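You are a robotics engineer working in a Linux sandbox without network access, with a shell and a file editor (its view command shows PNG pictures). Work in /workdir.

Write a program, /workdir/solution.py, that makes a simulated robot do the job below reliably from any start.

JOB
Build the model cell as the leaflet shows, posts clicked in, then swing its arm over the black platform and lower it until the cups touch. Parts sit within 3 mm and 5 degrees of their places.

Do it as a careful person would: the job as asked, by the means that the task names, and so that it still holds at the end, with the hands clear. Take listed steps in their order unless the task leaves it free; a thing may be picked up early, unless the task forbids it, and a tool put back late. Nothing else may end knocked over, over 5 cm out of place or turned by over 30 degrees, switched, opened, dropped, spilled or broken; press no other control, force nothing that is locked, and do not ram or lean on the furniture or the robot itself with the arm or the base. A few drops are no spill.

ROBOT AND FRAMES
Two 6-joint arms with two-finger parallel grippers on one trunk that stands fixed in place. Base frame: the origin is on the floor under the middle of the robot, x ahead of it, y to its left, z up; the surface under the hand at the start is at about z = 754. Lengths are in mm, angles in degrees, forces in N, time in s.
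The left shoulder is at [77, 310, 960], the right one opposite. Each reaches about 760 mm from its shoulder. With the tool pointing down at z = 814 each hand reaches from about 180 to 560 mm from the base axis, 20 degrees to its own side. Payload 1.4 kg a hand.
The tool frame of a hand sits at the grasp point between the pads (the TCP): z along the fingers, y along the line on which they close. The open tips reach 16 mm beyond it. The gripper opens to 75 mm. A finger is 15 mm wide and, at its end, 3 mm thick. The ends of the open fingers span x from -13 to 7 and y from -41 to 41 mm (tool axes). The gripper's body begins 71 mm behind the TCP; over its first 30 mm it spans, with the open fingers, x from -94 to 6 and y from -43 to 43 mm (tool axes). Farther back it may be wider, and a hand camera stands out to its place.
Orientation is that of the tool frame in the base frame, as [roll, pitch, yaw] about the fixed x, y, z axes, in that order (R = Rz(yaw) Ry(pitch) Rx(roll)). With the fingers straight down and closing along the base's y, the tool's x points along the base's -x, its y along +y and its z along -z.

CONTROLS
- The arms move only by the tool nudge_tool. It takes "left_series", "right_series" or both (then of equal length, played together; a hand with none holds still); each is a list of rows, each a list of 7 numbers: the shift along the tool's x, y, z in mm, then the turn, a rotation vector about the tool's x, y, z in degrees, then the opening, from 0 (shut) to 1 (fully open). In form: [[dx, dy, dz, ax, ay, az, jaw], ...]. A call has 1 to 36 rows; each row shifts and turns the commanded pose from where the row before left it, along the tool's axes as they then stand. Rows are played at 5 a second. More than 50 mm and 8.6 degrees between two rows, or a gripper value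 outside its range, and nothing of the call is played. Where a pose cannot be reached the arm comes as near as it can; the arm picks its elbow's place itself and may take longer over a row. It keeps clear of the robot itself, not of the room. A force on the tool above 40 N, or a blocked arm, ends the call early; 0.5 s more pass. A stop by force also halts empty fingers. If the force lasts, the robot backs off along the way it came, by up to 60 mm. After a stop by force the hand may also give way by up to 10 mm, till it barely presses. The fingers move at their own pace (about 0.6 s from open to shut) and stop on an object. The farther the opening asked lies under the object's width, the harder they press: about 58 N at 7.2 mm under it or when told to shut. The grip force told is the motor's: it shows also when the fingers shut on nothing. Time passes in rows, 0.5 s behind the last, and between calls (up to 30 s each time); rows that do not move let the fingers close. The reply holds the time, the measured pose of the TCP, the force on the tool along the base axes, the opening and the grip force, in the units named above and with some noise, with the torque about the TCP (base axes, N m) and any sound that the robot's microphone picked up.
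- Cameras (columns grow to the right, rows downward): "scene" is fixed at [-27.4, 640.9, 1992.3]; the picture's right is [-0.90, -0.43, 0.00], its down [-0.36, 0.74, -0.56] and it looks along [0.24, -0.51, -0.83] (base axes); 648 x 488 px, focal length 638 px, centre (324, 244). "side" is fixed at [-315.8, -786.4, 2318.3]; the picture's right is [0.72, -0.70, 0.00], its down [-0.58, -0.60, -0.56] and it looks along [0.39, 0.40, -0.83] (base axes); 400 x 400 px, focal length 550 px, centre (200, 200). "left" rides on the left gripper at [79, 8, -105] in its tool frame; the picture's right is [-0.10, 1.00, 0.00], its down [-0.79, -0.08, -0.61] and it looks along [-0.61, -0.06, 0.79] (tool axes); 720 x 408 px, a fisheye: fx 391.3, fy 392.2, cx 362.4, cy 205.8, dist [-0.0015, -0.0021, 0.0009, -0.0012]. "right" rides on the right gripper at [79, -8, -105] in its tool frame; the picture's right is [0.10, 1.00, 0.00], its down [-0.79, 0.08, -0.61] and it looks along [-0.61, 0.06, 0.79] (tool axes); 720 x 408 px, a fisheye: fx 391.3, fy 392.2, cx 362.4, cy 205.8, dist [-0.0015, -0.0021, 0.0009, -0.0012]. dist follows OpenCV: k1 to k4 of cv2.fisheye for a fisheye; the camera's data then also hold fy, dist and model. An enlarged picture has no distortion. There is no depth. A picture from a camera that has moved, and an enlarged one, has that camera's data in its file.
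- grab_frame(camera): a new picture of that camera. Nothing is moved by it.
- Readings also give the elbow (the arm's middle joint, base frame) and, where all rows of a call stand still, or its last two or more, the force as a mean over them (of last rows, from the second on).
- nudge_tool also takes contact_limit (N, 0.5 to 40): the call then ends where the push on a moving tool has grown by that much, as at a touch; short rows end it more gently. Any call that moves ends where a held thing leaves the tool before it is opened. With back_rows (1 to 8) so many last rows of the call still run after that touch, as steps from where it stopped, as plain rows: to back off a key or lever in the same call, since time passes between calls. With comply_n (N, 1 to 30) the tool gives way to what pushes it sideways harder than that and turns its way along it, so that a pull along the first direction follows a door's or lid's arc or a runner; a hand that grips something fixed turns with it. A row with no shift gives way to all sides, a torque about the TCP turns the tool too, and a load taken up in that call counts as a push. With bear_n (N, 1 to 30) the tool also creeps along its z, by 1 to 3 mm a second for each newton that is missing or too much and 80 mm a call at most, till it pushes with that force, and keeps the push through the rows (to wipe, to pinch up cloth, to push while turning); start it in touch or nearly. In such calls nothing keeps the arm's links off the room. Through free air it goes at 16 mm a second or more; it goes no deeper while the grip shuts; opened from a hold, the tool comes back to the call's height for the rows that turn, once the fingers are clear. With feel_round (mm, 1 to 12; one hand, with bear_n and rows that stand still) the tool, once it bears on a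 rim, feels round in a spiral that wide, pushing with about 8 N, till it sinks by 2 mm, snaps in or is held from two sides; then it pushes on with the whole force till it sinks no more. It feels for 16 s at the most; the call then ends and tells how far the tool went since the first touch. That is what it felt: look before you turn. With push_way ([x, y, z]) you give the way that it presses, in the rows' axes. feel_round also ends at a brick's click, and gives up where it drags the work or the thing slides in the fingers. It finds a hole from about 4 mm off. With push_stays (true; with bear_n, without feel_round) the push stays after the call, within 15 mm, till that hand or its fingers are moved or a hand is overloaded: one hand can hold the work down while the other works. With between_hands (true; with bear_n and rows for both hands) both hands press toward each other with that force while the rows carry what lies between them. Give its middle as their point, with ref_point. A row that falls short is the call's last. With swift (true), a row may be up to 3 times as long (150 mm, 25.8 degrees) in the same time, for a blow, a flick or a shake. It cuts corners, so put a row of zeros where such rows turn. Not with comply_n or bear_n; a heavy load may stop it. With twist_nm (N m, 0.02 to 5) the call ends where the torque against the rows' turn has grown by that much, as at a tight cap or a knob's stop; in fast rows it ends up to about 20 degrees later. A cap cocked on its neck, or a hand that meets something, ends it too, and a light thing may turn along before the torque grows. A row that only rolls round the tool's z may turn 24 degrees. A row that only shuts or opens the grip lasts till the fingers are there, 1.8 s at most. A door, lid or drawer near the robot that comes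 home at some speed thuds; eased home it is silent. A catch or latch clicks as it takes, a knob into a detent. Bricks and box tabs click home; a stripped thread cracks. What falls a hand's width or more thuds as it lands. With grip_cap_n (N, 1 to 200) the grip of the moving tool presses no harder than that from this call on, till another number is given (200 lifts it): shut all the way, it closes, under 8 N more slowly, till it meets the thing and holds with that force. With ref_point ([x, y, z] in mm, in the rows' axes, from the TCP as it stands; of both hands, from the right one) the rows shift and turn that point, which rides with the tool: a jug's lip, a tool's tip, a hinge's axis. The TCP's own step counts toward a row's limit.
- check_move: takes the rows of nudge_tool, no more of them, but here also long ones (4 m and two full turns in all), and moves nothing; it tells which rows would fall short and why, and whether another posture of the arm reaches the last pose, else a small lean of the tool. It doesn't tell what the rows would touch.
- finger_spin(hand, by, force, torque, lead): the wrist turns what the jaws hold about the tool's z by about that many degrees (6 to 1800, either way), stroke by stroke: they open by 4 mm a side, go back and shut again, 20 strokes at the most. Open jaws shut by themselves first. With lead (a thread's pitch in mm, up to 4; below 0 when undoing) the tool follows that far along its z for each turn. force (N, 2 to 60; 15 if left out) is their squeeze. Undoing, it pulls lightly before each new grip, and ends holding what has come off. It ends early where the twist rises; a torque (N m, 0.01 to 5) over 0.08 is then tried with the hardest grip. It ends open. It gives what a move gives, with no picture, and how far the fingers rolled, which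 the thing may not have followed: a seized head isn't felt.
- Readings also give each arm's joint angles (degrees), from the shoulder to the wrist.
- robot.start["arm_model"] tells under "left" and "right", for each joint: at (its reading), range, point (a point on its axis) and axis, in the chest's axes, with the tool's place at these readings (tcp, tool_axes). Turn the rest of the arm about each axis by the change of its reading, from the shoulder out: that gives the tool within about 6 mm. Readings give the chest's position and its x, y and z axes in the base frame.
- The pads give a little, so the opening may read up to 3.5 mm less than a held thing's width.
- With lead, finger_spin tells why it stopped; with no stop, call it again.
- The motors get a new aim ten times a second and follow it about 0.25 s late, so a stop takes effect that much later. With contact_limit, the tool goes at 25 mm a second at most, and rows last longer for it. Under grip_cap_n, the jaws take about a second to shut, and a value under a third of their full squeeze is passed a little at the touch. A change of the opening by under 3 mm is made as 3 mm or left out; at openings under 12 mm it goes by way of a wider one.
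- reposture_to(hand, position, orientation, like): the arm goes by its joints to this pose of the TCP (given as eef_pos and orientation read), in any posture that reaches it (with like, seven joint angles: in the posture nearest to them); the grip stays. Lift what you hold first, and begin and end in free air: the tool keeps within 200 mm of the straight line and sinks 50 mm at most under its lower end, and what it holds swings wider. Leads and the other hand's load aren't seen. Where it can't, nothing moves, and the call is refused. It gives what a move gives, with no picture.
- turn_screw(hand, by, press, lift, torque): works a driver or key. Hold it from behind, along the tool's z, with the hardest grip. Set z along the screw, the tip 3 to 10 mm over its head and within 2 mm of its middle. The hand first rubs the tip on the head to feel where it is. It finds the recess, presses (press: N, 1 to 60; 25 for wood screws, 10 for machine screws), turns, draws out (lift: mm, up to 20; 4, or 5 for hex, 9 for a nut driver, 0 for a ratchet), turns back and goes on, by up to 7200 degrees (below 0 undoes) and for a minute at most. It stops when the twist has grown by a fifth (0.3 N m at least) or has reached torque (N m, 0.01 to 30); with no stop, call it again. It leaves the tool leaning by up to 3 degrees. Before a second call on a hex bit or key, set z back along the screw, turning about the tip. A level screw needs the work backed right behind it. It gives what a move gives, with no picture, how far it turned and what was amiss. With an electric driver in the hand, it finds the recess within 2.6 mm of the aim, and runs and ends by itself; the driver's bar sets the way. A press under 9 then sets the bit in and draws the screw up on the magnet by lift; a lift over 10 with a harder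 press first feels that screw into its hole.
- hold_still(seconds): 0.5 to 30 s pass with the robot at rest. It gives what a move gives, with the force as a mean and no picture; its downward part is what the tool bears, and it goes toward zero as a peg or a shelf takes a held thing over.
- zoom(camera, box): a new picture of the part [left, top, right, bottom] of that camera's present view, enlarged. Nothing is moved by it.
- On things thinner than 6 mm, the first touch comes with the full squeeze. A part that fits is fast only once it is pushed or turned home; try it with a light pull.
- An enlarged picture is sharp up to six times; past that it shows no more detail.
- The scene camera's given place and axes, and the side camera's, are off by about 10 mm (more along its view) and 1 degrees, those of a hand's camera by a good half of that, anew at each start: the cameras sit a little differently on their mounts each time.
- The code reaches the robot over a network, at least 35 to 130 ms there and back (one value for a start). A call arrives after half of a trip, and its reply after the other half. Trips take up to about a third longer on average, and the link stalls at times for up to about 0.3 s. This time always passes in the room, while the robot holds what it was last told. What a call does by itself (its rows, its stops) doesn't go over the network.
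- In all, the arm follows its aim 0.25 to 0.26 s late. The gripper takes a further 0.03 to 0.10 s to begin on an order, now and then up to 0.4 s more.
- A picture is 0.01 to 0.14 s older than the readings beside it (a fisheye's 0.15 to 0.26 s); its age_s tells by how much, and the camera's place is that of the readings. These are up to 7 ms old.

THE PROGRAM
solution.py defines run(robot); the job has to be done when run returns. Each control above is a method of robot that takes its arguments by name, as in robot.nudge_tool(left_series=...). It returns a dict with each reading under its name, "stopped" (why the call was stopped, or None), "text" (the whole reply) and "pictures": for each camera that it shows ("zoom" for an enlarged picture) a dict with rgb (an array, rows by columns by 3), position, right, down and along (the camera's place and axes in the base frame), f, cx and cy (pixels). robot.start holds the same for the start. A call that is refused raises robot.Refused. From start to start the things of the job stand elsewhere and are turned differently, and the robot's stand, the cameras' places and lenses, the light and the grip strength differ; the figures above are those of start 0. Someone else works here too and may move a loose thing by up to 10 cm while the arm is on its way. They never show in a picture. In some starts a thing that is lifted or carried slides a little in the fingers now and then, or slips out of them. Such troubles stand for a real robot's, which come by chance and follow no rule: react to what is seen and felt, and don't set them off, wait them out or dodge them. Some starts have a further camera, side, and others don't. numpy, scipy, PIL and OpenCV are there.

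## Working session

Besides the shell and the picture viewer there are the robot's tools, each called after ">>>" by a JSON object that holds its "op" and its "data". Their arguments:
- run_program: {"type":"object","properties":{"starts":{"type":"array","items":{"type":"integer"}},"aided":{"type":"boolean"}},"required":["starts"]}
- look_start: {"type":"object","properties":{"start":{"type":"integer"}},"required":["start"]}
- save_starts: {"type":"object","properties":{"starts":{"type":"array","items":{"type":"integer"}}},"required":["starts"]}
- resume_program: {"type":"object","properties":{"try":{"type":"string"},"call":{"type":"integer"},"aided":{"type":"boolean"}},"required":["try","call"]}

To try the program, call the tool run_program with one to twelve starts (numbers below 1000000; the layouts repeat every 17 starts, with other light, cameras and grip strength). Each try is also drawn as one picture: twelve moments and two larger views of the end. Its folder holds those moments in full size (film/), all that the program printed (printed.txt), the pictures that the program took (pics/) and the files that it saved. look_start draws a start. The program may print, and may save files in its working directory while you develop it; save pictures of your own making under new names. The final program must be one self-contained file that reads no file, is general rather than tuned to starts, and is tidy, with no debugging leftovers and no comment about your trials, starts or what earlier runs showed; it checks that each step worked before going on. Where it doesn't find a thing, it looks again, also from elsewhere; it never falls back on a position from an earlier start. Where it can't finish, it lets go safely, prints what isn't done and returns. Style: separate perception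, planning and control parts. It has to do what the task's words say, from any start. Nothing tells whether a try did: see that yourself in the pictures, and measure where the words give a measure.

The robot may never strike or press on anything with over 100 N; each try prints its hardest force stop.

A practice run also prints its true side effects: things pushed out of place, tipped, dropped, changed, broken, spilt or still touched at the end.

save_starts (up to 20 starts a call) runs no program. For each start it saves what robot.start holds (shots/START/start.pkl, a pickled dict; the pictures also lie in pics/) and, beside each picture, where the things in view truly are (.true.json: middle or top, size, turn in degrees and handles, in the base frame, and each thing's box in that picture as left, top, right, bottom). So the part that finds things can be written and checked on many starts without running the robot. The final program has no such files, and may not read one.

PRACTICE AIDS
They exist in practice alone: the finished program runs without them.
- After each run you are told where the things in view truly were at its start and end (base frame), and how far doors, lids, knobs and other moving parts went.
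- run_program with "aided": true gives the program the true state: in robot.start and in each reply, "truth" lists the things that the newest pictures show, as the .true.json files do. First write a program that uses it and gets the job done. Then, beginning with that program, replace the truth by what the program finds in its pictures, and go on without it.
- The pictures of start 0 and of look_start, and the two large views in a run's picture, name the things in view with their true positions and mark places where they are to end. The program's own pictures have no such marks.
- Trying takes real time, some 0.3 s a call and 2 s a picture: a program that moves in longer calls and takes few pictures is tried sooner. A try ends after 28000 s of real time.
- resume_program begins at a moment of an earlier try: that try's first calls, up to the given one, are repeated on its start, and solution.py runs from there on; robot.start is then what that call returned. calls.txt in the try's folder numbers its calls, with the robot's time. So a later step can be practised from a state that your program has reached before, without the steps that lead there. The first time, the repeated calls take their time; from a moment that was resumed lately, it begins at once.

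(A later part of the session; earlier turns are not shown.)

```bash
cd /workdir && cat src/f_planning.py src/g_control.py
```

```text
# ---------------------------------------------------------------------------------------------
# Planning: hand poses, and free ways between them
# ---------------------------------------------------------------------------------------------

TRAVEL_MARGIN = 28.0
JOINT_MARGIN = 3 * DEG
HOVER = 80.0
MODEL_OPENING = 46.0
MARKS = np.array([(0, 0, 60), (90, 0, -110), (-44, 0, -230)], float)


def grip_on(kind, lean):
    """The tool's pose in the axes of a part that it holds with this lean."""
    depth = kind.depth - 5.5 * abs(np.sin(lean * DEG))
    tip = vec(-depth * np.tan((24 - lean) * DEG), 0, kind.hold - depth)
    return hand_pose(tip, 0, lean) @ frame((0, 0, -FINGER_TIP[0][2]))


def backed_off(tool, distance):
    """The tool drawn back between straight up and its own axis, so that its camera sees where it was."""
    return shifted(tool, distance * unit(UP - tool[:3, 2]))


def looking_at(point, heading, lean, distance):
    """A tool pose whose camera sees the point above the fingertips."""
    return hand_pose(point, heading, lean) @ frame(-distance * vec(-0.45, 0, 0.89) - vec(79, 0, -105))


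def link_spheres(posture):
    """The wrist's motors, the forearm and the elbow."""
    _, _, elbow, wrist, motor, _ = posture.points
    ahead = unit(wrist - elbow)
    above = np.cross(ahead, posture.axes[2])
    spheres = [(*motor + 15 * unit(motor - posture.points[5] + posture.tool[:3, 2] * 35), 45), (*wrist, 42), (*elbow, 60)]
    return np.array(spheres + [(*elbow + k * (wrist - elbow) + 55 * (1 - k) * above, 42) for k in (0.25, 0.5, 0.75)])


class Planner:
    """Judges postures of one arm among fixed solids: with its hand as it is, or empty and opened to a width."""

    def __init__(self, arm, solids, width=None):
        self.calibration = arm.calibration
        self.things, self.ground = Obstacles(solids), Obstacles(GROUND)
        self.spheres = hand_spheres(width or max(arm.width, arm.opening))
        if arm.load and not width:
            held = arm.load.kind.spheres
            self.spheres = np.vstack([self.spheres, np.c_[carry(arm.load.pose, held[:, :3]), held[:, 3]]])
        self.limits = arm.chain.limits + [[JOINT_MARGIN], [-JOINT_MARGIN]]

    def reach(self, tool, near=None):
        """The joint angles for a tool pose, or None."""
        if near is None:
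            chain = self.calibration.chain
            bearing = heading_of(carry(inverse(self.calibration.base), tool[:3, 3]) - chain.points[0])
            near = vec(bearing * chain.axes[0, 2], 35, 80, 55, 90, 0) * DEG
        angles = self.calibration.solve(tool, near)
        return angles if angles is not None and np.all((angles > self.limits[0]) & (angles < self.limits[1])) else None

    def clearance(self, angles, working=False):
        """The least gap between the arm and anything else; at work, fingertips and load may come near the ground."""
        posture = self.calibration.posture(angles)
        hand = np.c_[carry(posture.tool, self.spheres[:, :3]), self.spheres[:, 3]]
        upper_arm = Obstacles([rod(posture.points[0] - 60 * UP, posture.points[2], 48)])
        return min(self.things.gap(np.vstack([hand, link_spheres(posture)])), upper_arm.gap(hand),
                   self.ground.gap(hand[self.spheres[:, 2] < -30] if working else hand))

    def room(self, tools):
        """The least clearance at work in a row of tool poses, or None if one is out of reach."""
        angles, gaps = None, []
        for tool in tools:
            angles = self.reach(tool, angles)
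            if angles is None:
                return None
            gaps.append(self.clearance(angles, working=True))
        return min(gaps)

    def sees(self, tool, points):
        """The share of these points that nothing hides from the camera."""
        return 1 - self.things.hide(points, carry(tool, self.calibration.mount[:3, 3])).mean()

    def marks(self, angles):
        return carry(self.calibration.posture(angles).tool, MARKS)

    def route(self, start, goal):
        """Postures that lead from start to goal; near these two the way may be as tight as they are."""
        ends = [(self.marks(angles), self.clearance(angles)) for angles in (start, goal)]

        def spare(angles):
            marks = self.marks(angles)
            allowed = [gap - 2 + 0.2 * np.linalg.norm(marks - at, axis=1).max() for at, gap in ends]
            return self.clearance(angles) - min(TRAVEL_MARGIN, *allowed)

        def free(a, b):
            length = 1.3 * np.linalg.norm(self.marks(a) - self.marks(b), axis=1).max() + 1
            done = 0
            while done < length:
                gap = spare(a + (b - a) * done / length)
                if gap < 0:
                    return False
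                done += max(gap, 8)
            return True

        nodes, verdicts, random = [start, goal], {}, np.random.default_rng(0)
        for scatter in (0.3, 0.5, 0.8, 1.0, 1.0, 1.3, 1.3):
            marks = np.array([self.marks(angles) for angles in nodes])
            lengths = np.linalg.norm(marks[:, None] - marks, axis=-1).mean(-1) + 40
            while True:
                for (a, b), passable in verdicts.items():
                    if not passable:
                        lengths[a, b] = lengths[b, a] = 0
                distances, before = dijkstra(lengths, indices=1, return_predecessors=True)
                if np.isinf(distances[0]) or len(verdicts) > 12 * len(nodes):
                    break
                way = [0]
                while way[-1] != 1:
                    way.append(before[way[-1]])
                for a, b in zip(way, way[1:]):
                    if (a, b) not in verdicts:
                        verdicts[a, b] = free(nodes[a], nodes[b])
                    if not verdicts[a, b]:
                        break
                else:
                    return [nodes[k] for k in way]
            for share in np.clip(random.uniform(-0.3, 1.3, 90), 0, 1):
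                noise = scatter * random.normal(0, vec(16, 16, 20, 18, 12, 20) * DEG)
                angles = np.clip(start + share * (goal - start) + noise, *self.limits)
                if spare(angles) > 4:
                    nodes.append(angles)
        raise Trouble("no free way for the hand")


Choice = namedtuple("Choice", "score pose")
Transfer = namedtuple("Transfer", "score arm lean pose")
Handhold = namedtuple("Handhold", "score arm point grip end")


def best_turn(arm, planner, kind, pose, grip, way, watched):
    """Of the poses that a part's symmetry allows, the one with the most room and the best sight on a way, or None."""
    choices = []
    for angle in np.arange(0, 360, kind.period):
        part = pose @ upright((0, 0, 0), angle)
        tools = way(part @ grip)
        turned = abs(wrap(heading_of(np.cross(tools[0][:3, 1], UP)) - heading_of(pose[:3, 3] - arm.foot)))
        room = planner.room(tools) if turned < 118 else None
        if room is not None and room > 2:
            sight = planner.sees(tools[1], carry(part, watched))
            choices.append(Choice(30 * np.log(min(room, 30)) - turned / 10 + 40 * sight, part))
    return max(choices, key=lambda choice: choice.score, default=None)


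def post_approach(outward):
    return 30 * UP + 16 * outward


def plan_put(arm, planner, kind, grip, goal, approach):
    return best_turn(arm, planner, kind, goal, grip, lambda tool: [
        tool, shifted(tool, approach), shifted(tool, kind.lift * UP)], kind.spheres[:, :3])


def plan_pick(arm, planner, thing, grip):
    return best_turn(arm, planner, thing.kind, thing.pose, grip, lambda tool: [
        tool, backed_off(tool, HOVER), backed_off(tool, HOVER / 2), shifted(tool, thing.kind.lift * UP)], thing.kind.corners)


def plan_transfer(bench, thing, goal, approach):
    """Chooses the arm, the lean and the heading that suit both taking a part and putting it at the goal, or None."""
    carried = POST if thing.kind is LYING_POST else thing.kind
    plans = []
    for arm in bench.arms:
        planner = Planner(arm, bench.solids(arm, thing), thing.kind.opening)
        for lean in (0, 10, 20, 30, 40, -10, -20):
            put = plan_put(arm, planner, carried, grip_on(carried, lean), goal, approach)
            pick = put and plan_pick(arm, planner, thing, grip_on(thing.kind, lean))
            if pick:
                plans.append(Transfer(pick.score + put.score - abs(lean - 5) / 2, arm, lean, pick.pose))
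    return max(plans, key=lambda plan: plan.score, default=None)


def drawn_back(tool, distance):
    return tool @ frame((0, 0, -distance))


def plan_handhold(bench, goal):
    """Chooses the grip on the model's forearm that takes it farthest towards a setting, or None."""
    settings = np.linspace(bench.setting, goal, 8)
    beyond = 8 * unit(goal - bench.setting)
    plans = []
    for arm in bench.arms:
        planners = [Planner(arm, bench.solids(arm, model=model_solids(s)[:-1]), MODEL_OPENING) for s in settings]
        for along, heading, lean, roll in product((55, 75, 95), (0, 180), range(-30, 61, 15), (0, 25, -25, 50, -50)):
            point = ELBOW + along * FOREARM
            grip = frame(point, turn(FOREARM * roll * DEG)) @ drawn_back(hand_pose((0, 0, 0), heading, lean), 4)
            rooms = []
            for planner, setting in zip(planners, settings):
                tool = model_pose(setting) @ grip
                room = planner.room([tool, drawn_back(tool, HOVER / 2), drawn_back(tool, HOVER)])
                if (room or 0) < 4 or planner.reach(model_pose(setting + beyond) @ grip) is None:
                    break
                rooms.append(room)
            if len(rooms) > 1:
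                score = 40 * len(rooms) + 20 * np.log(min(*rooms, 15)) + along / 4 - abs(roll) / 5
                plans.append(Handhold(score, arm, point, grip, settings[len(rooms) - 1]))
    return max(plans, key=lambda plan: plan.score, default=None)


# ---------------------------------------------------------------------------------------------
# Control: one arm with its gripper and camera
# ---------------------------------------------------------------------------------------------

MOST_LEAD = 4.0
MOST_PUSH = 37.0
STIFFNESS = 1000 * vec(80, 80, 75, 9, 9, 9)  # of the joints, in N mm a radian


class Halted(Trouble):
    """A move that the robot stopped early."""


@dataclass
class Load:
    """A held part, with its pose in the tool's axes."""
    kind: Kind
    pose: np.ndarray


class Arm:
    """An arm with soft joints: it comes to rest some millimetres from its aim, which corrections make up for."""

    def __init__(self, robot, side, base, view):
        self.robot, self.side = robot, side
        self.chest = frame(robot.start["chest position"])
        self.chain = Chain(robot.start["arm_model"][side], self.chest[:3, 3])
        self.told_mount = inverse(self.chain.tool) @ view.told_pose
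        mount = find_mount(view, self.told_mount)
        self.calibration = Calibration(self.chain, base, self.told_mount if mount is None else mount)
        self.angles, self.aim = self.chain.home, self.chain.tool
        self.opening, self.width = JAW_SPAN, robot.start[side + "_grip_width"]
        self.load = None
        self.clicked = False
        self.reply = robot.start

    @property
    def posture(self):
        return self.calibration.posture(self.angles)

    @property
    def tool(self):
        return self.posture.tool

    @property
    def aimed(self):
        """The true pose that the present command stands for."""
        return self.calibration.posture(self.chain.solve(self.aim, self.angles)).tool

    @property
    def holding(self):
        return self.load is not None and self.width > self.load.kind.width - 6

    @property
    def reading(self):
        return self.chain.posture(self.angles).tool

    @property
    def foot(self):
        return self.posture.points[0]

    @property
    def force(self):
        return self.calibration.base[:3, :3] @ self.reply[self.side + "_force"]

    def read(self, pose):
        angles = self.chain.solve(pose, self.angles)
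        if angles is None:
            angles = np.delete(self.reply[self.side + "_joint angles"], 2) * DEG
        self.angles = angles

    def play(self, aims, rest=2, **options):
        """Commands these poses, one a row; returns whether they were all played."""
        aims = [self.aim, *aims]
        steps = [inverse(a) @ b for a, b in zip(aims, aims[1:])] + [np.eye(4)] * rest
        rows = [[*step[:3, 3].tolist(), *(turn_vector(step[:3, :3]) / DEG).tolist(), self.opening / JAW_SPAN] for step in steps]
        self.aim = aims[-1]
        for first in range(0, len(rows), 36):
            self.reply = self.robot.nudge_tool(**{self.side + "_series": rows[first:first + 36]}, **options)
            turned = Rotation.from_euler("xyz", self.reply[self.side + "_orientation"], degrees=True)
            self.read(frame(self.reply[self.side + "_eef_pos"], turned.as_matrix()))
            self.width = self.reply[self.side + "_grip_width"]
            self.clicked |= bool(re.search(r"^heard.*(snap|click)", self.reply["text"], re.MULTILINE))
            if self.reply["stopped"] or "out of reach" in self.reply["text"]:
                self.aim = self.reading
                return False
        return True

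    def go(self, aims, rest=2):
        if not self.play(aims, rest):
            raise Halted(f"the {self.side} arm did not get through its move")

    def follow(self, route):
        """Travels through a list of postures."""
        aims = [self.aim]
        for a, b in zip(route, route[1:]):
            count = len(poses_between(aims[-1], self.chain.posture(b).tool, 30, 6.5))
            for angles in np.linspace(a, b, count + 1)[1:]:
                aims += poses_between(aims[-1], self.chain.posture(angles).tool, 45, 8)
            aims.append(aims[-1])
        self.go(aims[1:], rest=1)

    def aim_for(self, tool):
        """What the readings are when the tool truly has this pose."""
        angles = self.calibration.solve(tool, self.angles)
        if angles is None:
            raise Trouble("a pose is out of reach")
        return self.chain.posture(angles).tool

    def move(self, *tools, step=15):
        """Goes on straight lines through true tool poses."""
        aims = [self.aim]
        for tool in tools:
            aims += poses_between(aims[-1], self.aim_for(tool), step, 4)
        self.go(aims[1:])

    def correct(self, tool):
        """Shifts the command by what the arm falls short of a near pose, but never far beyond that pose."""
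        wanted = self.aim_for(tool)
        lead = self.aim[:3, 3] - self.reading[:3, 3]
        aim = shifted(wanted, lead * min(1, MOST_LEAD / (norm(lead) + 1e-9)))
        self.go(poses_between(self.aim, aim, max(norm(step_between(self.aim, aim)[3:]) / 2.9, 0.5), 4))

    def settle(self, tool, tolerance, rounds=4):
        """Corrects until the tool is within the tolerance (in x, y and z) of a pose; returns whether it is."""
        for left in range(rounds, -1, -1):
            if norm((self.tool[:3, 3] - tool[:3, 3]) / tolerance) < 1:
                return True
            if left:
                self.correct(tool)
        return False

    def push(self, tool, force):
        """Commands what the soft joints need in order to press straight down with a force while the tool has this pose."""
        angles = self.chain.solve(self.aim_for(tool), self.angles)
        pose, axes, points = self.chain.posture(angles)
        bent = angles - force * UP @ joint_slopes(axes, points, pose[:3, 3])[3:] / STIFFNESS
        self.go(poses_between(self.aim, self.chain.posture(bent).tool, 8, 2))

    def press(self):
        """Pushes down, harder step by step, until something clicks or slides, and eases off."""
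        start = self.tool
        with suppress(Halted):
            for count, force in enumerate(np.arange(7, 50, 3.5)):
                height = self.tool[2, 3]
                self.push(shifted(start, (height - start[2, 3]) * UP), force)
                if self.clicked or height - self.tool[2, 3] > (3.5 if count else 8) or self.force[2] > MOST_PUSH:
                    break
        self.push(shifted(start, (self.tool[2, 3] - start[2, 3]) * UP), 0)

    def shut(self, force=200):
        self.opening = 0.0
        self.play([], rest=1, grip_cap_n=force)

    def release(self, opening):
        """Opens the fingers, at first only a little so that the hand comes to rest close to what it held."""
        for self.opening in sorted({min(self.width + 8, opening), opening}):
            self.play([], rest=1)
        self.load = None

    def look(self, solids):
        """A picture from the hand's camera, placed by the plate where that shows."""
        return self.place_view(View(self.robot.grab_frame(camera=self.side)["pictures"][self.side]), solids)

    def place_view(self, view, solids):
        self.read(view.told_pose @ inverse(self.told_mount))
        hide_hand(view, self.calibration.mount, self.width)
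        if self.load:
            solids = solids + placed_at(self.tool @ self.load.pose, [self.load.kind.solid])
        fit = locate_camera(view, *self.calibration.expected_camera(self.angles), Obstacles(solids))
        if fit:
            self.calibration.learn(self.angles, view.pose, fit.information)
        return view
```

```bash
cd /workdir && cat src/h_job.py src/i_handling.py
```

```text
# ---------------------------------------------------------------------------------------------
# Control: looking about
# ---------------------------------------------------------------------------------------------

PLATE_TOP = 754.0


class Lookout:
    """Takes the cameras where they are needed, and keeps the record of the bench true."""

    def __init__(self, robot):
        self.robot = robot
        self.bench = Bench()
        self.arms = self.bench.arms
        self.fixed = {}

    def find_cell(self):
        """Finds the plate, which defines the cell's frame, and places the fixed cameras by it."""
        views = {name: View(picture) for name, picture in self.robot.start["pictures"].items()}
        for view in views.values():
            view.pose = shifted(view.told_pose, -PLATE_TOP * UP)
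        plates = spot_plate(list(views.values()), Floor((450, 0), 450, 650, 8), np.arange(0, 360, 4))
        if not plates:
            raise Trouble("the red plate is not in view")
        base = inverse(shifted(plates[0], PLATE_TOP * UP))
        obstacles = Obstacles(model_solids(self.bench.setting))
        for name in views.keys() - {"left", "right"}:
            view = views[name]
            if locate_camera(view, base @ view.told_pose, np.diag(np.r_[[1.5 * DEG] * 3, [25] * 3] ** 2), obstacles):
                self.fixed[name] = view.pose
        for side in ("left", "right"):
            self.arms.append(Arm(self.robot, side, base, views[side]))
            self.arms[-1].place_view(views[side], self.bench.solids(self.arms[-1]))
        return [view for name, view in views.items() if name in self.fixed]

    def fixed_views(self):
        views = [View(self.robot.grab_frame(camera=name)["pictures"][name]) for name in self.fixed]
        for view, pose in zip(views, self.fixed.values()):
            view.pose = pose
        return views

    def travel(self, arm, tool):
        planner = Planner(arm, self.bench.solids(arm))
        goal = planner.reach(tool)
        if goal is None:
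            raise Trouble("a pose is out of reach")
        arm.follow(planner.route(arm.angles, goal))

    def look(self, arm):
        return arm.look(self.bench.solids(arm))

    def look_at(self, arm, point, turned=0, distance=300, margin=35):
        """Takes the hand to where it sees the point, about this far turned from the arm's line; None if it cannot."""
        planner = Planner(arm, self.bench.solids(arm))
        heading = heading_of(point - arm.foot) + turned
        options = sorted(product((0, 20, -20, 45, -45), (5, 20, -10, 35), (0, 50, -50, 100)),
                         key=lambda option: abs(option[0]) + abs(option[1] - 5) + abs(option[2]) / 3)
        for aside, lean, farther in options:
            tool = looking_at(point, heading + aside, lean, distance + farther)
            if (planner.room([tool]) or 0) > margin:
                self.travel(arm, tool)
                return self.look(arm)
        return None

    def park(self, arm):
        """Folds the arm back to its own side."""
        outward = np.sign(arm.chain.points[0, 1])
        place = arm.chain.points[0] + 270 * level(45 * outward) + vec(0, 0, 40)
        self.travel(arm, arm.calibration.base @ hand_pose(place, 35 * outward, 10))

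    def get_bearings(self):
        """Calibrates both arms by looks at the plate, and takes stock of the table."""
        views = self.find_cell()
        self.bench.take_stock(views)
        self.bench.fixtures = [leaflet_solid(pose) for pose in spot_leaflet(views, Floor((200, 0), 330, 600))]
        views = []
        for arm in reversed(self.arms):
            side = np.sign(arm.foot[1] - np.mean([other.foot[1] for other in self.arms]))
            for y, turned, distance in ((100, 0, 340), (120, 35, 280), (110, -35, 280), (250, -15 * side, 340)):
                views.append(self.look_at(arm, vec(-60, side * y, 0), turned, distance))
            if len(arm.calibration.sightings) < 3:
                raise Trouble(f"the {arm.side} hand's camera does not find the plate")
            self.park(arm)
        views = [view for view in views if view]
        self.see_model(views)
        views += self.fixed_views()
        self.bench.things = []
        self.bench.take_stock(views)
        self.bench.fixtures = [leaflet_solid(pose) for pose in spot_leaflet(views, Floor((200, 0), 330, 600))]
        self.bench.fixtures += [placed_at(post.pose, [RACK])[0] for post in self.bench.loose(POST)]

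    def make_way(self, arm):
        """Parks the other arm if it stands out over the cell."""
        for other in self.arms:
            if other is not arm and abs(carry(inverse(other.calibration.base), other.tool[:3, 3])[1]) < 400:
                self.park(other)

    def views_of(self, point, distance, turns):
        """Pictures of a point from the nearer hand, taken from several sides."""
        for arm in sorted(self.arms, key=lambda arm: norm(arm.foot - point)):
            self.make_way(arm)
            views = [view for view in (self.look_at(arm, point, turned, distance) for turned in turns) if view]
            if views:
                return arm, views
        raise Trouble("no hand can look at a place")

    def search(self, *kinds):
        """The loose parts of these kinds; where none is known, it looks again and then from elsewhere."""
        if not self.bench.loose(*kinds):
            self.bench.take_stock(self.fixed_views())
        for turned, arm in product((0, 40), self.arms):
            if not self.bench.loose(*kinds):
                self.bench.mistaken.clear()
                self.make_way(arm)
            for bearing, distance in product((-70, -25, 20, 60), (280, 480)):
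                if self.bench.loose(*kinds):
                    return self.bench.loose(*kinds)
                point = arm.foot * (1, 1, 0) + distance * level(-bearing * np.sign(arm.chain.points[0, 1]))
                view = self.look_at(arm, point, turned)
                self.bench.take_stock([view] if view else [])
        raise Trouble(f"no {kinds[0].name} is to be seen")

    def sight(self, arm, thing, views=None, wide=False):
        """Measures a resting part, by default in a new picture; False if it is not there."""
        views = views or [self.look(arm)]
        pose = measure_resting(views, thing, Obstacles(self.bench.solids(arm, thing) + GROUND), wide)
        if pose is not None:
            thing.pose = pose
        if wide:
            self.bench.take_stock(views)
        return pose is not None and thing in self.bench.things

    def see_tool(self, view, arm):
        return view.pose @ inverse(arm.calibration.mount)

    def see_load(self, arm):
        """Measures the held part in a new picture and returns its pose in the cell."""
        load, view = arm.load, self.look(arm)
        if load.kind is not PLATFORM:
            view.hidden[:] = 0
        for hole in HOLES if load.kind is POST else ():
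            view.hide(hole + ring(HOLE_RADIUS + 1, 0))
        tool = self.see_tool(view, arm)
        pose = measure_held(view, load.kind, tool @ load.pose, Obstacles(self.bench.solids(arm) + GROUND))
        if pose is None or not arm.holding:
            raise Trouble(f"the {load.kind.name} is not in the hand")
        load.pose = inverse(tool) @ pose
        return pose

    def see_model(self, views):
        """Measures the model arm's setting, searching its whole range where it is not as expected."""
        everywhere = [vec(*setting) for setting in product(range(-20, 90, 10), range(0, 45, 10))]
        for guesses, sigma in (([self.bench.setting], 3), (everywhere, 6)):
            setting = measure_model(views, guesses, sigma)
            if setting is not None:
                self.bench.setting = setting
                return
        raise Trouble("the model arm is not to be seen")


# ---------------------------------------------------------------------------------------------
# Control: handling the parts and the model arm
# ---------------------------------------------------------------------------------------------

LIGHT_GRIP = 1.5


class Handler(Lookout):
    def __init__(self, robot):
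        super().__init__(robot)
        self.vacated = []

    def pick(self, thing, plan):
        """Takes a part from where it lies; False if it was not where it was thought to be."""
        arm, kind = plan.arm, thing.kind
        grip = grip_on(kind, plan.lean)

        def grasp(back=0):
            turned = heading_of((inverse(thing.pose) @ plan.pose)[:, 0])
            return backed_off(thing.pose @ upright((0, 0, 0), turned - wrap(turned, kind.period)) @ grip, back)

        self.make_way(arm)
        arm.opening = kind.opening
        self.travel(arm, grasp(HOVER))
        if not self.sight(arm, thing, wide=True):
            self.bench.mistaken.append(thing)
            self.bench.things = [other for other in self.bench.things if other is not thing]
            return False
        planner = Planner(arm, self.bench.solids(arm, thing))
        if norm(grasp(HOVER)[:3, 3] - arm.tool[:3, 3]) > 50 or (planner.room([grasp(), grasp(HOVER / 2)]) or 0) < 2:
            return False
        arm.move(grasp(HOVER), grasp(42))
        before = thing.place
        if not self.sight(arm, thing) or norm(thing.place - before) > 6:
            arm.move(backed_off(arm.tool, 40))
            return False
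        arm.move(grasp(25), grasp(8), grasp(3), grasp())
        arm.settle(grasp(), 1.5)
        arm.shut(LIGHT_GRIP if kind is LYING_POST else 200)
        if abs(arm.width - kind.width + 1.5) > 5:
            self.let_go(arm, kind)
            return False
        self.bench.things.remove(thing)
        self.vacated.append(thing)
        arm.load = Load(kind, shifted(inverse(grip), carry(inverse(arm.tool), grasp()[:3, 3]) * (1, 0, 1)))
        arm.move(shifted(arm.tool, kind.lift * UP), step=10)
        if kind is LYING_POST:
            arm.shut()
            arm.load = Load(POST, arm.load.pose @ frame((0, 0, -LYING[0, 3])))
        self.see_load(arm)
        return True

    def fetch(self, find, goal, approach):
        """Picks up the nearest of the parts that find() gives, in a grip that suits the goal; returns the arm."""
        for _ in range(8):
            things = sorted(find(), key=lambda thing: (thing.kind is LYING_POST, norm(thing.place - goal[:3, 3])))
            plans = ((thing, plan_transfer(self.bench, thing, goal, approach)) for thing in things)
            thing, plan = next((pair for pair in plans if pair[1]), (None, None))
            if not plan:
                raise Trouble("no part for the next step can be reached")
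            if self.pick(thing, plan):
                return plan.arm
        raise Trouble("no part for the next step could be picked up")

    def bring(self, arm, goal, approach, hover):
        """Carries the held part by way of one offset from the goal to another; returns the goal as it is turned."""
        kind = arm.load.kind
        put = plan_put(arm, Planner(arm, self.bench.solids(arm), kind.opening), kind, inverse(arm.load.pose), goal, approach)
        if not put:
            raise Trouble(f"the {kind.name} cannot be put down as it is held")
        self.travel(arm, shifted(put.pose, approach) @ inverse(arm.load.pose))
        tool = shifted(put.pose, hover) @ inverse(self.see_load(arm)) @ arm.tool
        arm.move(nudged(tool, 0.2 * step_between(tool, arm.tool)), tool, step=6)
        arm.settle(tool, 3, rounds=1)
        return put.pose

    def sink(self, arm, see, goal, rock, done):
        """Sets what is seen down lightly, each time nearer to a goal just under its place, until it is done."""
        seen, clear = see(arm), 0.0
        for _ in range(16):
            miss, aimed = step_between(seen, goal), arm.aimed
            low = nudged(seen, miss * (0.7, 0.7, 0.7, 0.55, 0.55, 0)) @ inverse(seen) @ aimed
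            low[2, 3] = arm.tool[2, 3] + miss[5]
            down = [shifted(low, height * UP) for height in (11, 8, 5.5, 3.5, 1.5, 0)]
            around = [shifted(low, rock * level(heading)) for heading in (0, 180, 90, 270) if rock]
            arm.move(shifted(aimed, clear * UP), *down, *around, low)
            seen, clear = see(arm), 7.0
            if done(seen[:3, 3]):
                return seen
        raise Trouble("a part does not go into its place")

    def set_down(self, arm, goal, tolerance):
        """Sets the held part on a flat place, within a tolerance; returns the part."""
        goal = self.bring(arm, goal, 25 * UP, 10 * UP)
        seen = self.sink(arm, self.see_load, shifted(goal, -2 * UP), 0,
                         lambda place: norm((place - goal[:3, 3])[:2]) < tolerance)
        return self.leave(arm, shifted(goal, (seen - goal)[:3, 3] * (1, 1, 0)))

    def set_in_hole(self, arm, hole, outward):
        """Brings the held post to a hole from the side that is free, and lets its peg sink in."""
        goal = self.bring(arm, frame(hole), post_approach(outward), 17 * UP + 3.5 * outward)
        self.sink(arm, self.see_load, shifted(goal, 3 * UP), 3.5, lambda place: place[2] < 7)

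    def let_go(self, arm, kind):
        arm.release(kind.opening)
        arm.move(shifted(arm.tool, min(kind.lift, 50) * UP))

    def leave(self, arm, pose):
        """Lets go of the held part at this pose, and returns it."""
        thing = Thing(arm.load.kind, pose)
        self.bench.things.append(thing)
        self.let_go(arm, thing.kind)
        return thing

    def free_places(self, kind):
        """Poses off the plate from which such parts were taken, and where nothing stands now."""
        return [old.pose for old in reversed(self.vacated) if old.kind is kind and ground_under(old.place) < 0
                and all(norm((old.place - thing.place)[:2]) > (30 if kind is POST else 80) for thing in self.bench.things)]

    def put_back(self, arm):
        """Returns the held part to a free place, or else lowers it until it touches."""
        kind = arm.load.kind
        for pose in self.free_places(kind):
            with suppress(Trouble):
                if kind is not POST:
                    return self.set_down(arm, pose, 8)
                self.set_in_hole(arm, pose[:3, 3], 0 * UP)
                return self.leave(arm, pose)
            if not arm.holding:
                return None
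        arm.play(poses_between(arm.aim, shifted(arm.aim, -200 * UP), 5, 4), contact_limit=6)
        return self.let_go(arm, kind)

    def press_cap(self, post):
        """Presses a post that stands in its hole with the shut fingertips; returns whether it clicked."""
        plan = plan_transfer(self.bench, post, post.pose, 30 * UP)
        if not plan:
            raise Trouble("a post cannot be reached")
        arm, cap = plan.arm, shifted(plan.pose, (POST_HEIGHT + 1.5) * UP)
        tip = inverse(hand_pose((0, 0, 0), 0, plan.lean) @ frame((np.clip(0.4 * plan.lean, -4, 4), 0, -FINGER_TIP[0][2])))
        self.make_way(arm)
        arm.opening, arm.clicked = 0.0, False
        self.travel(arm, shifted(cap, 20 * UP) @ inverse(tip))
        self.sink(arm, lambda arm: self.see_tool(self.look(arm), arm) @ tip, shifted(cap, -4 * UP), 0,
                  lambda place: norm((place - cap[:3, 3])[:2]) < 1.3)
        arm.press()
        arm.move(shifted(arm.tool, 8 * UP), shifted(arm.tool, 25 * UP))
        return arm.clicked

    def steer(self, plan, joint):
        """Turns the gripped model arm to the plan's end; the command leads by as much as its friction takes."""
        arm, bench = plan.arm, self.bench
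        pose = model_pose(bench.setting)
        grip, held = inverse(pose) @ arm.aimed, carry(inverse(arm.tool) @ pose, plan.point)
        way, command = np.sign(plan.end - bench.setting)[joint], bench.setting
        for _ in range(20):
            left = plan.end - bench.setting
            if left[joint] * way < 0.4 or norm(command - bench.setting) > 25:
                break
            step = np.clip(0.7 * left, -12, 12)
            step[joint] = way * max(way * step[joint], 0.7)
            arm.move(*(model_pose(s) @ grip for s in np.linspace(command, command + step, 6)[1:]))
            command = command + step
            bench.setting = model_setting(plan.point, carry(arm.tool, held))

    def bear_down(self, arm):
        """Lowers the gripped model arm until it yields no more; returns whether it came to rest on something."""
        for _ in range(4):
            before = arm.tool
            arm.move(shifted(arm.aimed, -5 * UP), step=2)
            if before[2, 3] - arm.tool[2, 3] < 1.2:
                return True
        return False

    def turn_model(self, joint, goal):
        """Grips the model's forearm, takes it towards a setting and lets go; returns whether its cups were felt to land."""
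        plan = plan_handhold(self.bench, goal)
        if not plan:
            raise Trouble("the model arm cannot be gripped")
        arm = plan.arm

        def grasp(back=0):
            return drawn_back(model_pose(self.bench.setting) @ plan.grip, back)

        self.make_way(arm)
        arm.opening = MODEL_OPENING
        self.travel(arm, grasp(HOVER))
        self.see_model([self.look(arm)])
        arm.move(grasp(40), grasp(10), grasp(3), grasp())
        arm.settle(grasp(), 2)
        arm.shut()
        self.steer(plan, joint)
        landed = joint == RISE and self.bench.setting[RISE] < 3 and self.bear_down(arm)
        arm.push(arm.tool, 2 * landed)
        arm.release(MODEL_OPENING)
        arm.move(grasp(20), grasp(HOVER))
        self.see_model(self.views_of(carry(model_pose(self.bench.setting), WRIST), 250, [0])[1])
        return landed
```

```bash
cd /workdir && cat src/j_job.py src/z_dev.py build.sh exp.sh lib.py
```

```text
# ---------------------------------------------------------------------------------------------
# The job
# ---------------------------------------------------------------------------------------------

MOST_MISHAPS = 12
CHEESE_TOLERANCE = 1.8


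class Job(Handler):
    """The leaflet's steps. Each does one piece of its work if any is left, and returns whether it is complete."""

    def __init__(self, robot):
        super().__init__(robot)
        self.stack_checked = False
        self.landed = False

    def check_stack(self):
        """Looks at the stack from two sides; a cheese that is out of place counts as loose, with those above it."""
        arm, views = self.views_of(DISC + 40 * UP, 260, (-40, 40))
        sound = True
        for cheese in sorted(self.bench.built(CHEESE), key=lambda thing: thing.place[2]):
            if not self.sight(arm, cheese, views):
                self.bench.things.remove(cheese)
                sound = False
            cheese.built = sound = sound and norm((cheese.place - DISC)[:2]) < 2.6
        self.bench.take_stock(views)
        self.stack_checked = True

    def stack_cheeses(self):
        def strays():
            near = [cheese for cheese in self.bench.loose(CHEESE) if norm((cheese.place - DISC)[:2]) < 62]
            return sorted(near, key=lambda cheese: -cheese.place[2])

        layer = len(self.bench.built(CHEESE))
        if layer == CHEESE.count:
            if self.stack_checked:
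                return True
            self.check_stack()
        elif len(strays()) > 1:
            for aside in self.free_places(CHEESE)[:1]:
                self.set_down(self.fetch(lambda: strays()[:1], aside, 25 * UP), aside, 8)
        else:
            goal = frame(DISC + (layer + 0.5) * CHEESE_HEIGHT * UP)
            arm = self.fetch(lambda: strays() or self.search(CHEESE), goal, 25 * UP)
            self.stack_checked = False
            cheese = self.set_down(arm, goal, 1.0)
            cheese.built = self.sight(arm, cheese) and norm((cheese.place - goal[:3, 3]) / (1, 1, 3)) < CHEESE_TOLERANCE
        return False

    def fit_posts(self):
        for hole in HOLES:
            post = next((thing for thing in self.bench.things if thing.kind is POST and norm(thing.place - hole) < 6), None)
            if post is None:
                outward = unit(hole - DISC)
                arm = self.fetch(lambda: self.search(POST, LYING_POST), frame(hole), post_approach(outward))
                arm.clicked = False
                self.set_in_hole(arm, hole, outward)
                if not arm.clicked:
                    arm.press()
                self.leave(arm, frame(hole)).built = arm.clicked
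                return False
            if not post.built:
                post.built = self.press_cap(post)
                if not post.built:
                    raise Trouble("a post does not click in")
        return True

    def seat_platform(self):
        if not self.bench.built(PLATFORM):
            seat = upright(NEST + PLATFORM_SIZE[2] / 2 * UP, NEST_HEADING + 90)
            arm = self.fetch(lambda: self.search(PLATFORM), seat, 30 * UP)
            seat = self.bring(arm, seat, 30 * UP, 15 * UP)
            self.sink(arm, self.see_load, shifted(seat, -3 * UP), 3.5, lambda place: place[2] < seat[2, 3] + 2.5)
            arm.move(arm.tool)
            platform = self.leave(arm, seat)
            seen = self.sight(arm, platform)
            miss = step_between(platform.pose, seat)
            platform.built = seen and norm(miss[3:]) < 2.5 and norm(miss[:3]) < 3 * DEG
        return bool(self.bench.built(PLATFORM))

    def swing_arm(self):
        swing, rise = self.bench.setting
        if abs(swing) > 1.8:
            self.turn_model(SWING, vec(0, rise))
            self.landed = False
        return abs(self.bench.setting[SWING]) <= 1.8

    def lower_arm(self):
        if not self.landed or self.bench.setting[RISE] > 1.2:
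            self.landed = self.turn_model(RISE, vec(0, min(0.5, self.bench.setting[RISE] - 1)))
            return False
        return True

    def free_hands(self):
        """Puts down what is still held; returns the places over which something was lost."""
        lost = []
        for arm in self.arms:
            if arm.holding:
                self.put_back(arm)
            if arm.load:
                lost.append(arm.tool[:3, 3] * (1, 1, 0))
                arm.load = None
            if 3 < arm.width and arm.opening == 0:
                arm.release(min(arm.width + 24, JAW_SPAN))
        return lost

    def recover(self):
        """Frees the hands after a mishap and finds out what it has changed."""
        for place in self.free_hands():
            self.bench.take_stock(self.views_of(place, 320, (-30, 30))[1])
        if self.bench.built(CHEESE) and len(self.bench.built(POST)) < POST.count:
            self.check_stack()
        for arm in self.arms:
            self.park(arm)
        self.bench.take_stock(self.fixed_views())


def run(robot):
    job = Job(robot)
    steps = [("stack the cheeses", job.stack_cheeses), ("click the posts in", job.fit_posts),
             ("seat the platform", job.seat_platform), ("swing the arm", job.swing_arm), ("lower the arm", job.lower_arm)]
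    left, mishaps = steps, []
    try:
        job.get_bearings()
        for _ in range(50):
            try:
                left = next((steps[k:] for k, (_, step) in enumerate(steps) if not step()), [])
            except (Trouble, robot.Refused) as mishap:
                mishaps.append(mishap)
                if len(mishaps) > MOST_MISHAPS:
                    raise
                with suppress(Trouble):
                    job.recover()
            if not left:
                break
    except (Trouble, robot.Refused) as mishap:
        print("Stopped:", mishap)
    with suppress(Trouble, robot.Refused):
        job.free_hands()
    for arm in job.arms:
        with suppress(Trouble, robot.Refused):
            job.park(arm)
    print("Not done: " + ", ".join(name for name, _ in left) if left else "The cell is built and its arm is lowered.")


# ---- development hooks (not part of the final program) ----
import copy as _copy, time as _time, traceback as _tb, pickle as _pk, os as _os
np.set_printoptions(precision=2, suppress=True, linewidth=220)
_out = open('out.txt', 'w', buffering=1); _t0 = _time.time(); _n = {'call': 0, 'fit': 0}; _rec = []
def _log(*a): print('%6.1f c%d' % (_time.time() - _t0, _n['call']), *a, file=_out)
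def _hl(T):
    return 'p%s h%.0f l%.0f' % (T[:3, 3].round(1), heading_of(np.cross(T[:3, 1], UP)), np.degrees(np.arctan2(T[:3, 2] @ unit(np.cross(T[:3, 1], UP)), -T[2, 2])))
class _Spy:
    def __init__(s, r): s._r = r; s.start = r.start; _n['truth'] = r.start.get('truth'); _truth('x', UP)
    def __getattr__(s, k):
        f = getattr(s._r, k)
        if k == 'Refused': return f
        def g(**kw):
            _n['call'] in _states or _snap(); _n['call'] += 1; r = f(**kw)
            for p in r.get('pictures', {}).values(): p['_call'] = _n['call']
            if r.get('truth'): _n['truth'] = r['truth']
            return r
        return g
def _wrap(owner, name, after):
    f = owner[name] if isinstance(owner, dict) else getattr(owner, name)
    def g(*a, **k):
        t = _time.time(); r = f(*a, **k); after(r, _time.time() - t, *a, **k); return r
    owner.__setitem__(name, g) if isinstance(owner, dict) else setattr(owner, name, g)
_vi = View.__init__
def _view_init(s, p): _vi(s, p); s.picture = p
View.__init__ = _view_init
def _after_play(r, t, arm, poses, rest=2, **o):
    e = step_between(arm.aim, arm.reading)
    extra = [l[:130] for l in arm.reply['text'].splitlines() if not l.startswith(('left_', 'right_', 'chest', 'time_s', 'left joints', 'right joints'))]
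    _log('   play', arm.side[0], len(poses), o or '', _hl(arm.tool), 'err', e[3:].round(1), 'r%.1f' % (norm(e[:3]) / DEG), 'F', arm.force.round(0), 'w', arm.width, *extra)
    _rec.append(dict(what='play', call=_n['call'], side=arm.side, aim=arm.aim, angles=arm.angles, reply={k: v for k, v in arm.reply.items() if k.startswith(arm.side)}))
_wrap(Arm, 'play', _after_play)
def _draw(view, edges, pose):
    im = np.ascontiguousarray(cv2.resize(view.picture['rgb'], None, fx=2, fy=2, interpolation=cv2.INTER_CUBIC)); tc = inverse(view.pose) @ pose
    for e in edges:
        l = carry(tc, e.points); px = view.pixels(l)
        for p in px[view.shows(px) & (l[:, 2] > 0)]: cv2.circle(im, tuple(np.round((p * 2 - .5) * 8).astype(int).tolist()), 8, (0, 255, 0), -1, cv2.LINE_AA, 3)
    return im
def _after_locate(r, t, view, expected, cov, obstacles):
    view.plate = plate_outline(view.pose[:3, 3], obstacles) if r else []
    d = (view.pose @ frame((0, 0, 130)))[:3, 3] - (expected @ frame((0, 0, 130)))[:3, 3]
    _log('  plate', 'sh %.2f n %d rot %s tcp %s' % (r.share, r.count, (r.x[:3] / DEG).round(2), d.round(1)) if r else None)
    _rec.append(dict(what='plate', call=_n['call'], pose=view.pose, expected=expected, cov=cov, obstacles=vars(obstacles)))
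_wrap(globals(), 'locate_camera', _after_locate)
def _truth(name, place):
    T = _n.get('truth') or []; T = T['things'] if isinstance(T, dict) else T
    for t in T:
        if t['name'] == 'model arm turret': _n['pivot'] = vec(*t['pivot'][:2], 754)
    if 'pivot' not in _n: return ''
    near = [(np.array(t['centre']) - _n['pivot'] - (55 * UP - 1 if name == 'post' else 0) * UP, t.get('yaw')) for t in T if name.split()[-1] in t['name']]
    return 'TRUE %s %s' % min(near, key=lambda p: norm(p[0] - place)) if near else ''
def _after_measure(r, t, views, kind, guess, prior, obstacles, *a, **k):
    _n.setdefault('fits', []).append(r)
_wrap(globals(), 'measure', _after_measure)
def _report(what, pose, views, kind, guess, obstacles, **more):
    fits, _n['fits'] = _n['fits'], []; v = views[-1]; shown = pose if pose is not None else fits[0][0]
    _log('  ' + what, kind.name, pose is not None and pose[:3, 3].round(1), 'h%.0f' % heading_of(shown[:, 0]), 'tilt', (shown[:2, 2] / DEG).round(1), 'd', (step_between(guess, shown) / [DEG, DEG, DEG, 1, 1, 1]).round(1),
         *['%s%.2f/%d' % ('*' * (p is pose), f.share, f.count) for p, f in fits], _truth(kind.name, shown[:3, 3]))
    _rec.append(dict(what=what, call=_n['call'], kind=kind.name, calls=[x.picture.get('_call') for x in views], poses=[x.pose for x in views], guess=guess, result=pose, obstacles=vars(obstacles), hidden=[np.packbits(x.hidden) for x in views], **more))
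    edges = [e._replace(points=carry(shown, e.points)) for e in kind.outline(carry(inverse(shown), v.pose[:3, 3]))] + getattr(v, 'plate', [])
    cv2.imwrite('fit_%03d.jpg' % _n['call'], _draw(v, edges, np.eye(4))[..., ::-1], [1, 80])
_wrap(globals(), 'measure_resting', lambda r, t, views, thing, ob, wide: _report('resting', r, views, thing.kind, thing.pose, ob, wide=wide))
_wrap(globals(), 'measure_held', lambda r, t, view, kind, guess, ob: _report('held', r, [view], kind, guess, ob))
_wrap(Planner, 'route', lambda r, t, s, a, b: _log('  route', len(r), 'clear %.0f..%.0f' % (s.clearance(a), s.clearance(b)), 'q', (b / DEG).round(), 't%.1f' % t))
_wrap(globals(), 'plan_transfer', lambda r, t, s, th, *a: _log(' plan', th.kind.name, th.place.round(), r and (round(r.score), r.arm.side, r.lean, round(heading_of(r.pose[:, 0]))), 't%.1f' % t))
_wrap(globals(), 'plan_handhold', lambda r, t, b, goal: _log(' handhold', goal, r and (round(r.score), r.arm.side, r.point.round(), _hl(r.grip), r.grip[2, 1].round(2), r.end), 't%.1f' % t))
def _after_model(r, t, views, guesses, sigma):
    _log('  model', r, 'guesses', len(guesses), guesses[0], 't%.1f' % t); v = views[-1]; pose = model_pose(guesses[0] if r is None else r)
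    edges = [e._replace(points=carry(pose, e.points)) for e in model_outline(carry(inverse(pose), v.pose[:3, 3]))] + getattr(v, 'plate', [])
    cv2.imwrite('fit_%03d.jpg' % _n['call'], _draw(v, edges, np.eye(4))[..., ::-1], [1, 80])
_wrap(globals(), 'measure_model', _after_model)
_wrap(globals(), 'model_setting', lambda r, *a: _log('  setting', r))
_wrap(Bench, 'take_stock', lambda r, t, s, v: _log(' stock', [(x.kind.name[:2], *x.place[:2].round().tolist()) for x in s.things if not x.built], 't%.1f' % t))
_ti = Trouble.__init__
def _trouble(s, *a): _ti(s, *a); _log('TROUBLE', type(s).__name__, *a); print('c%d' % _n['call'], *a)
Trouble.__init__ = _trouble
_states = {}
def _plain(o):
    if isinstance(o, _Spy): return ('robot',)
    if isinstance(o, Kind): return ('kind', o.name)
    if isinstance(o, tuple) and hasattr(o, '_fields'): return ('nt', type(o).__name__, [_plain(x) for x in o])
    if isinstance(o, Job): o = _copy.copy(o); del o.arms
    if type(o).__name__ in ('Job', 'Arm', 'Chain', 'Calibration', 'Bench', 'Thing', 'Load'):
        return ('obj', type(o).__name__, {k: _plain({a: b for a, b in v.items() if a != 'pictures'} if k == 'reply' else v) for k, v in vars(o).items()})
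    if isinstance(o, (list, tuple)): return (type(o).__name__, [_plain(x) for x in o])
    if isinstance(o, dict): return ('dict', {k: _plain(v) for k, v in o.items()})
    return ('raw', o.copy() if isinstance(o, np.ndarray) else o)
def _alive(p, robot):
    t = p[0]
    if t == 'robot': return robot
    if t == 'kind': return globals()[p[1].upper().replace(' ', '_')]
    if t == 'nt': return globals()[p[1]](*[_alive(x, robot) for x in p[2]])
    if t == 'obj':
        o = object.__new__(globals()[p[1]]); vars(o).update({k: _alive(v, robot) for k, v in p[2].items()})
        if p[1] == 'Job': o.arms = o.bench.arms
        return o
    if t in ('list', 'tuple'): return {'list': list, 'tuple': tuple}[t](_alive(x, robot) for x in p[1])
    if t == 'dict': return {k: _alive(v, robot) for k, v in p[1].items()}
    return p[1]
_wrap(Job, '__init__', lambda r, t, s, robot: _n.__setitem__('job', s))
def _snap(*a, **k): _states[_n['call']] = _pk.dumps(_plain(_n['job']))
_pl = Arm.play
def _play(s, *a, **k): _snap(); return _pl(s, *a, **k)
Arm.play = _play
_run = run
def run(robot):
    robot = _Spy(robot)
    try:
        if '_STATE' in globals():
            _n['call'] = _CALL; _n['job'] = _alive(_pk.loads(_STATE), robot); experiment(_n['job'])
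        elif 'experiment' in globals(): experiment(Job(robot))
        else: _run(robot)
    except Exception: _log(_tb.format_exc()); print(_tb.format_exc()[-400:])
    _snap(); _log('end'); _pk.dump(_rec, open('rec.pkl', 'wb')); _pk.dump(_states, open('states.pkl', 'wb'))
#!/bin/bash
# build.sh [final]
cd /workdir
if [ "$1" = final ]; then cat src/[a-y]_*.py > solution.py; else cat src/[a-z]_*.py > solution.py; fi
python3 -m py_compile solution.py && wc -l solution.py
#!/bin/bash
# usage: exp.sh experiment_file [try_dir call]
cd /workdir; ./build.sh >/dev/null; cat $1 >> solution.py
if [ -n "$2" ]; then python3 - "$2" "$3" >> solution.py <<'P'
import sys,pickle,zlib,base64
s=pickle.load(open('runs/'+sys.argv[1]+'/states.pkl','rb'))[int(sys.argv[2])]
print("\nimport zlib as _z, base64 as _b\n_CALL=%s\n_STATE=_z.decompress(_b.b64decode(%r))"%(sys.argv[2],base64.b64encode(zlib.compress(s))))
P
fi; python3 -c "exec(compile(open('solution.py').read().replace(\"open('out.txt'\",\"open('/tmp/out.txt'\"),'s','exec'))"; wc solution.py
import glob,pickle,json
exec(''.join(open(f).read() for f in sorted(glob.glob('/workdir/src/[a-y]_*.py'))))
from geo import load
from PIL import Image
np.set_printoptions(precision=2,suppress=True,linewidth=200)
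def overlay(view,edges,to_camera,reach=3,scale=2,im=None):
    if im is None:
        im=cv2.resize(np.clip(view.rgb*(1-.3*(view.hidden[...,None]>0)),0,255).astype(np.uint8),None,fx=scale,fy=scale,interpolation=cv2.INTER_CUBIC)
    for e in edges:
        l=carry(to_camera,e.points); px=view.pixels(l)
        for p in px[view.shows(px)&(l[:,2]>0)]: cv2.circle(im,tuple(np.round((p*scale-.5)*8).astype(int).tolist()),8,(0,255,0),-1,cv2.LINE_AA,3)
        P,q,n,_=match_edge(view,e,to_camera,reach)
        d=np.linalg.norm(view.pixels(carry(to_camera,P))-q,axis=1)
        for p,dd in zip(q,d): cv2.circle(im,tuple(np.round((p*scale-.5)*8).astype(int).tolist()),8,(0,255,255) if dd<.6 else (255,0,255),-1,cv2.LINE_AA,3)
    return im
def tiles(ims,cols,out='v/a.png',scale=1):
    h=max(i.shape[0] for i in ims);w=max(i.shape[1] for i in ims);W=np.zeros((h*((len(ims)+cols-1)//cols),w*cols,3),np.uint8)
    for k,i in enumerate(ims): W[k//cols*h:k//cols*h+i.shape[0],k%cols*w:k%cols*w+i.shape[1]]=i
    Image.fromarray(cv2.resize(W,None,fx=scale,fy=scale,interpolation=cv2.INTER_AREA)).save(out)
```

>>> {"op": "run_program", "data": {"starts": [2], "aided": true}}

```text
start 2: the program ran to its end; ended at 207 s after 109 calls; force stops 0; side effects: none; picture: runs/023_start2/film.png
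truly, at the start (base frame, mm): model platform middle [299.0, -465.0, 749.0], turned -131.0 degrees; model cheese middle [571.0, 146.0, 755.0], turned -88.0 degrees; model cheese middle [326.0, 212.0, 755.0], turned 40.0 degrees; model cheese middle [236.0, 265.0, 755.0], turned -63.0 degrees; magazine post middle [490.0, 218.0, 808.0], turned -90.0 degrees; magazine post middle [490.0, 170.0, 808.0], turned -90.0 degrees; magazine post middle [490.0, 122.0, 808.0], turned -90.0 degrees; model arm middle [458.0, -146.0, 907.0], turned to 35.0 degrees (shut -6.0, open 40.0); model arm turret middle [446.0, -115.0, 803.0], turned to 70.0 degrees (shut -25.0, open 85.0); model cell leaflet middle [709.0, -128.0, 873.0], turned -103.0 degrees
truly, at the end (base frame, mm): model platform middle [299.0, -465.0, 749.0], turned -131.0 degrees; model cheese middle [571.0, 146.0, 755.0], turned -88.0 degrees; model cheese middle [326.0, 212.0, 755.0], turned 40.0 degrees; model cheese middle [236.0, 265.0, 755.0], turned -63.0 degrees; magazine post middle [490.0, 218.0, 808.0], turned -90.0 degrees; magazine post middle [490.0, 170.0, 808.0], turned -90.0 degrees; magazine post middle [465.0, -24.0, 760.0], turned -117.0 degrees; model arm turret middle [446.0, -115.0, 803.0], turned to 70.0 degrees (shut -25.0, open 85.0); model arm middle [458.0, -146.0, 907.0], turned to 35.0 degrees (shut -6.0, open 40.0); model cell leaflet middle [709.0, -128.0, 873.0], turned -103.0 degrees
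truly, parts that move: model arm turns from -6 (shut) to 40 (open) degrees: 35 at the start, 35 to 35 on the way, 35 at the end; model arm turret turns from -25 (shut) to 85 (open) degrees: 70 at the start, 70 to 70 on the way, 70 at the end
c33 the post is not in the hand
c109 no lying post is to be seen
.place - goal[:3, 3])))
                    ~~~~^^
  File "solution.py", line 2065, in <lambda>
    arm = job.fetch(lambda: job.search(LYING_POST), frame(HOLES[1]), post_approach(unit(HOLES[1] - DISC)))
                            ~~~~~~~~~~^^^^^^^^^^^^
  File "solution.py", line 1557, in search
    raise Trouble(f"no {kinds[0].name} is to be seen")
<run_path>.Trouble: no lying post is to be seen
```

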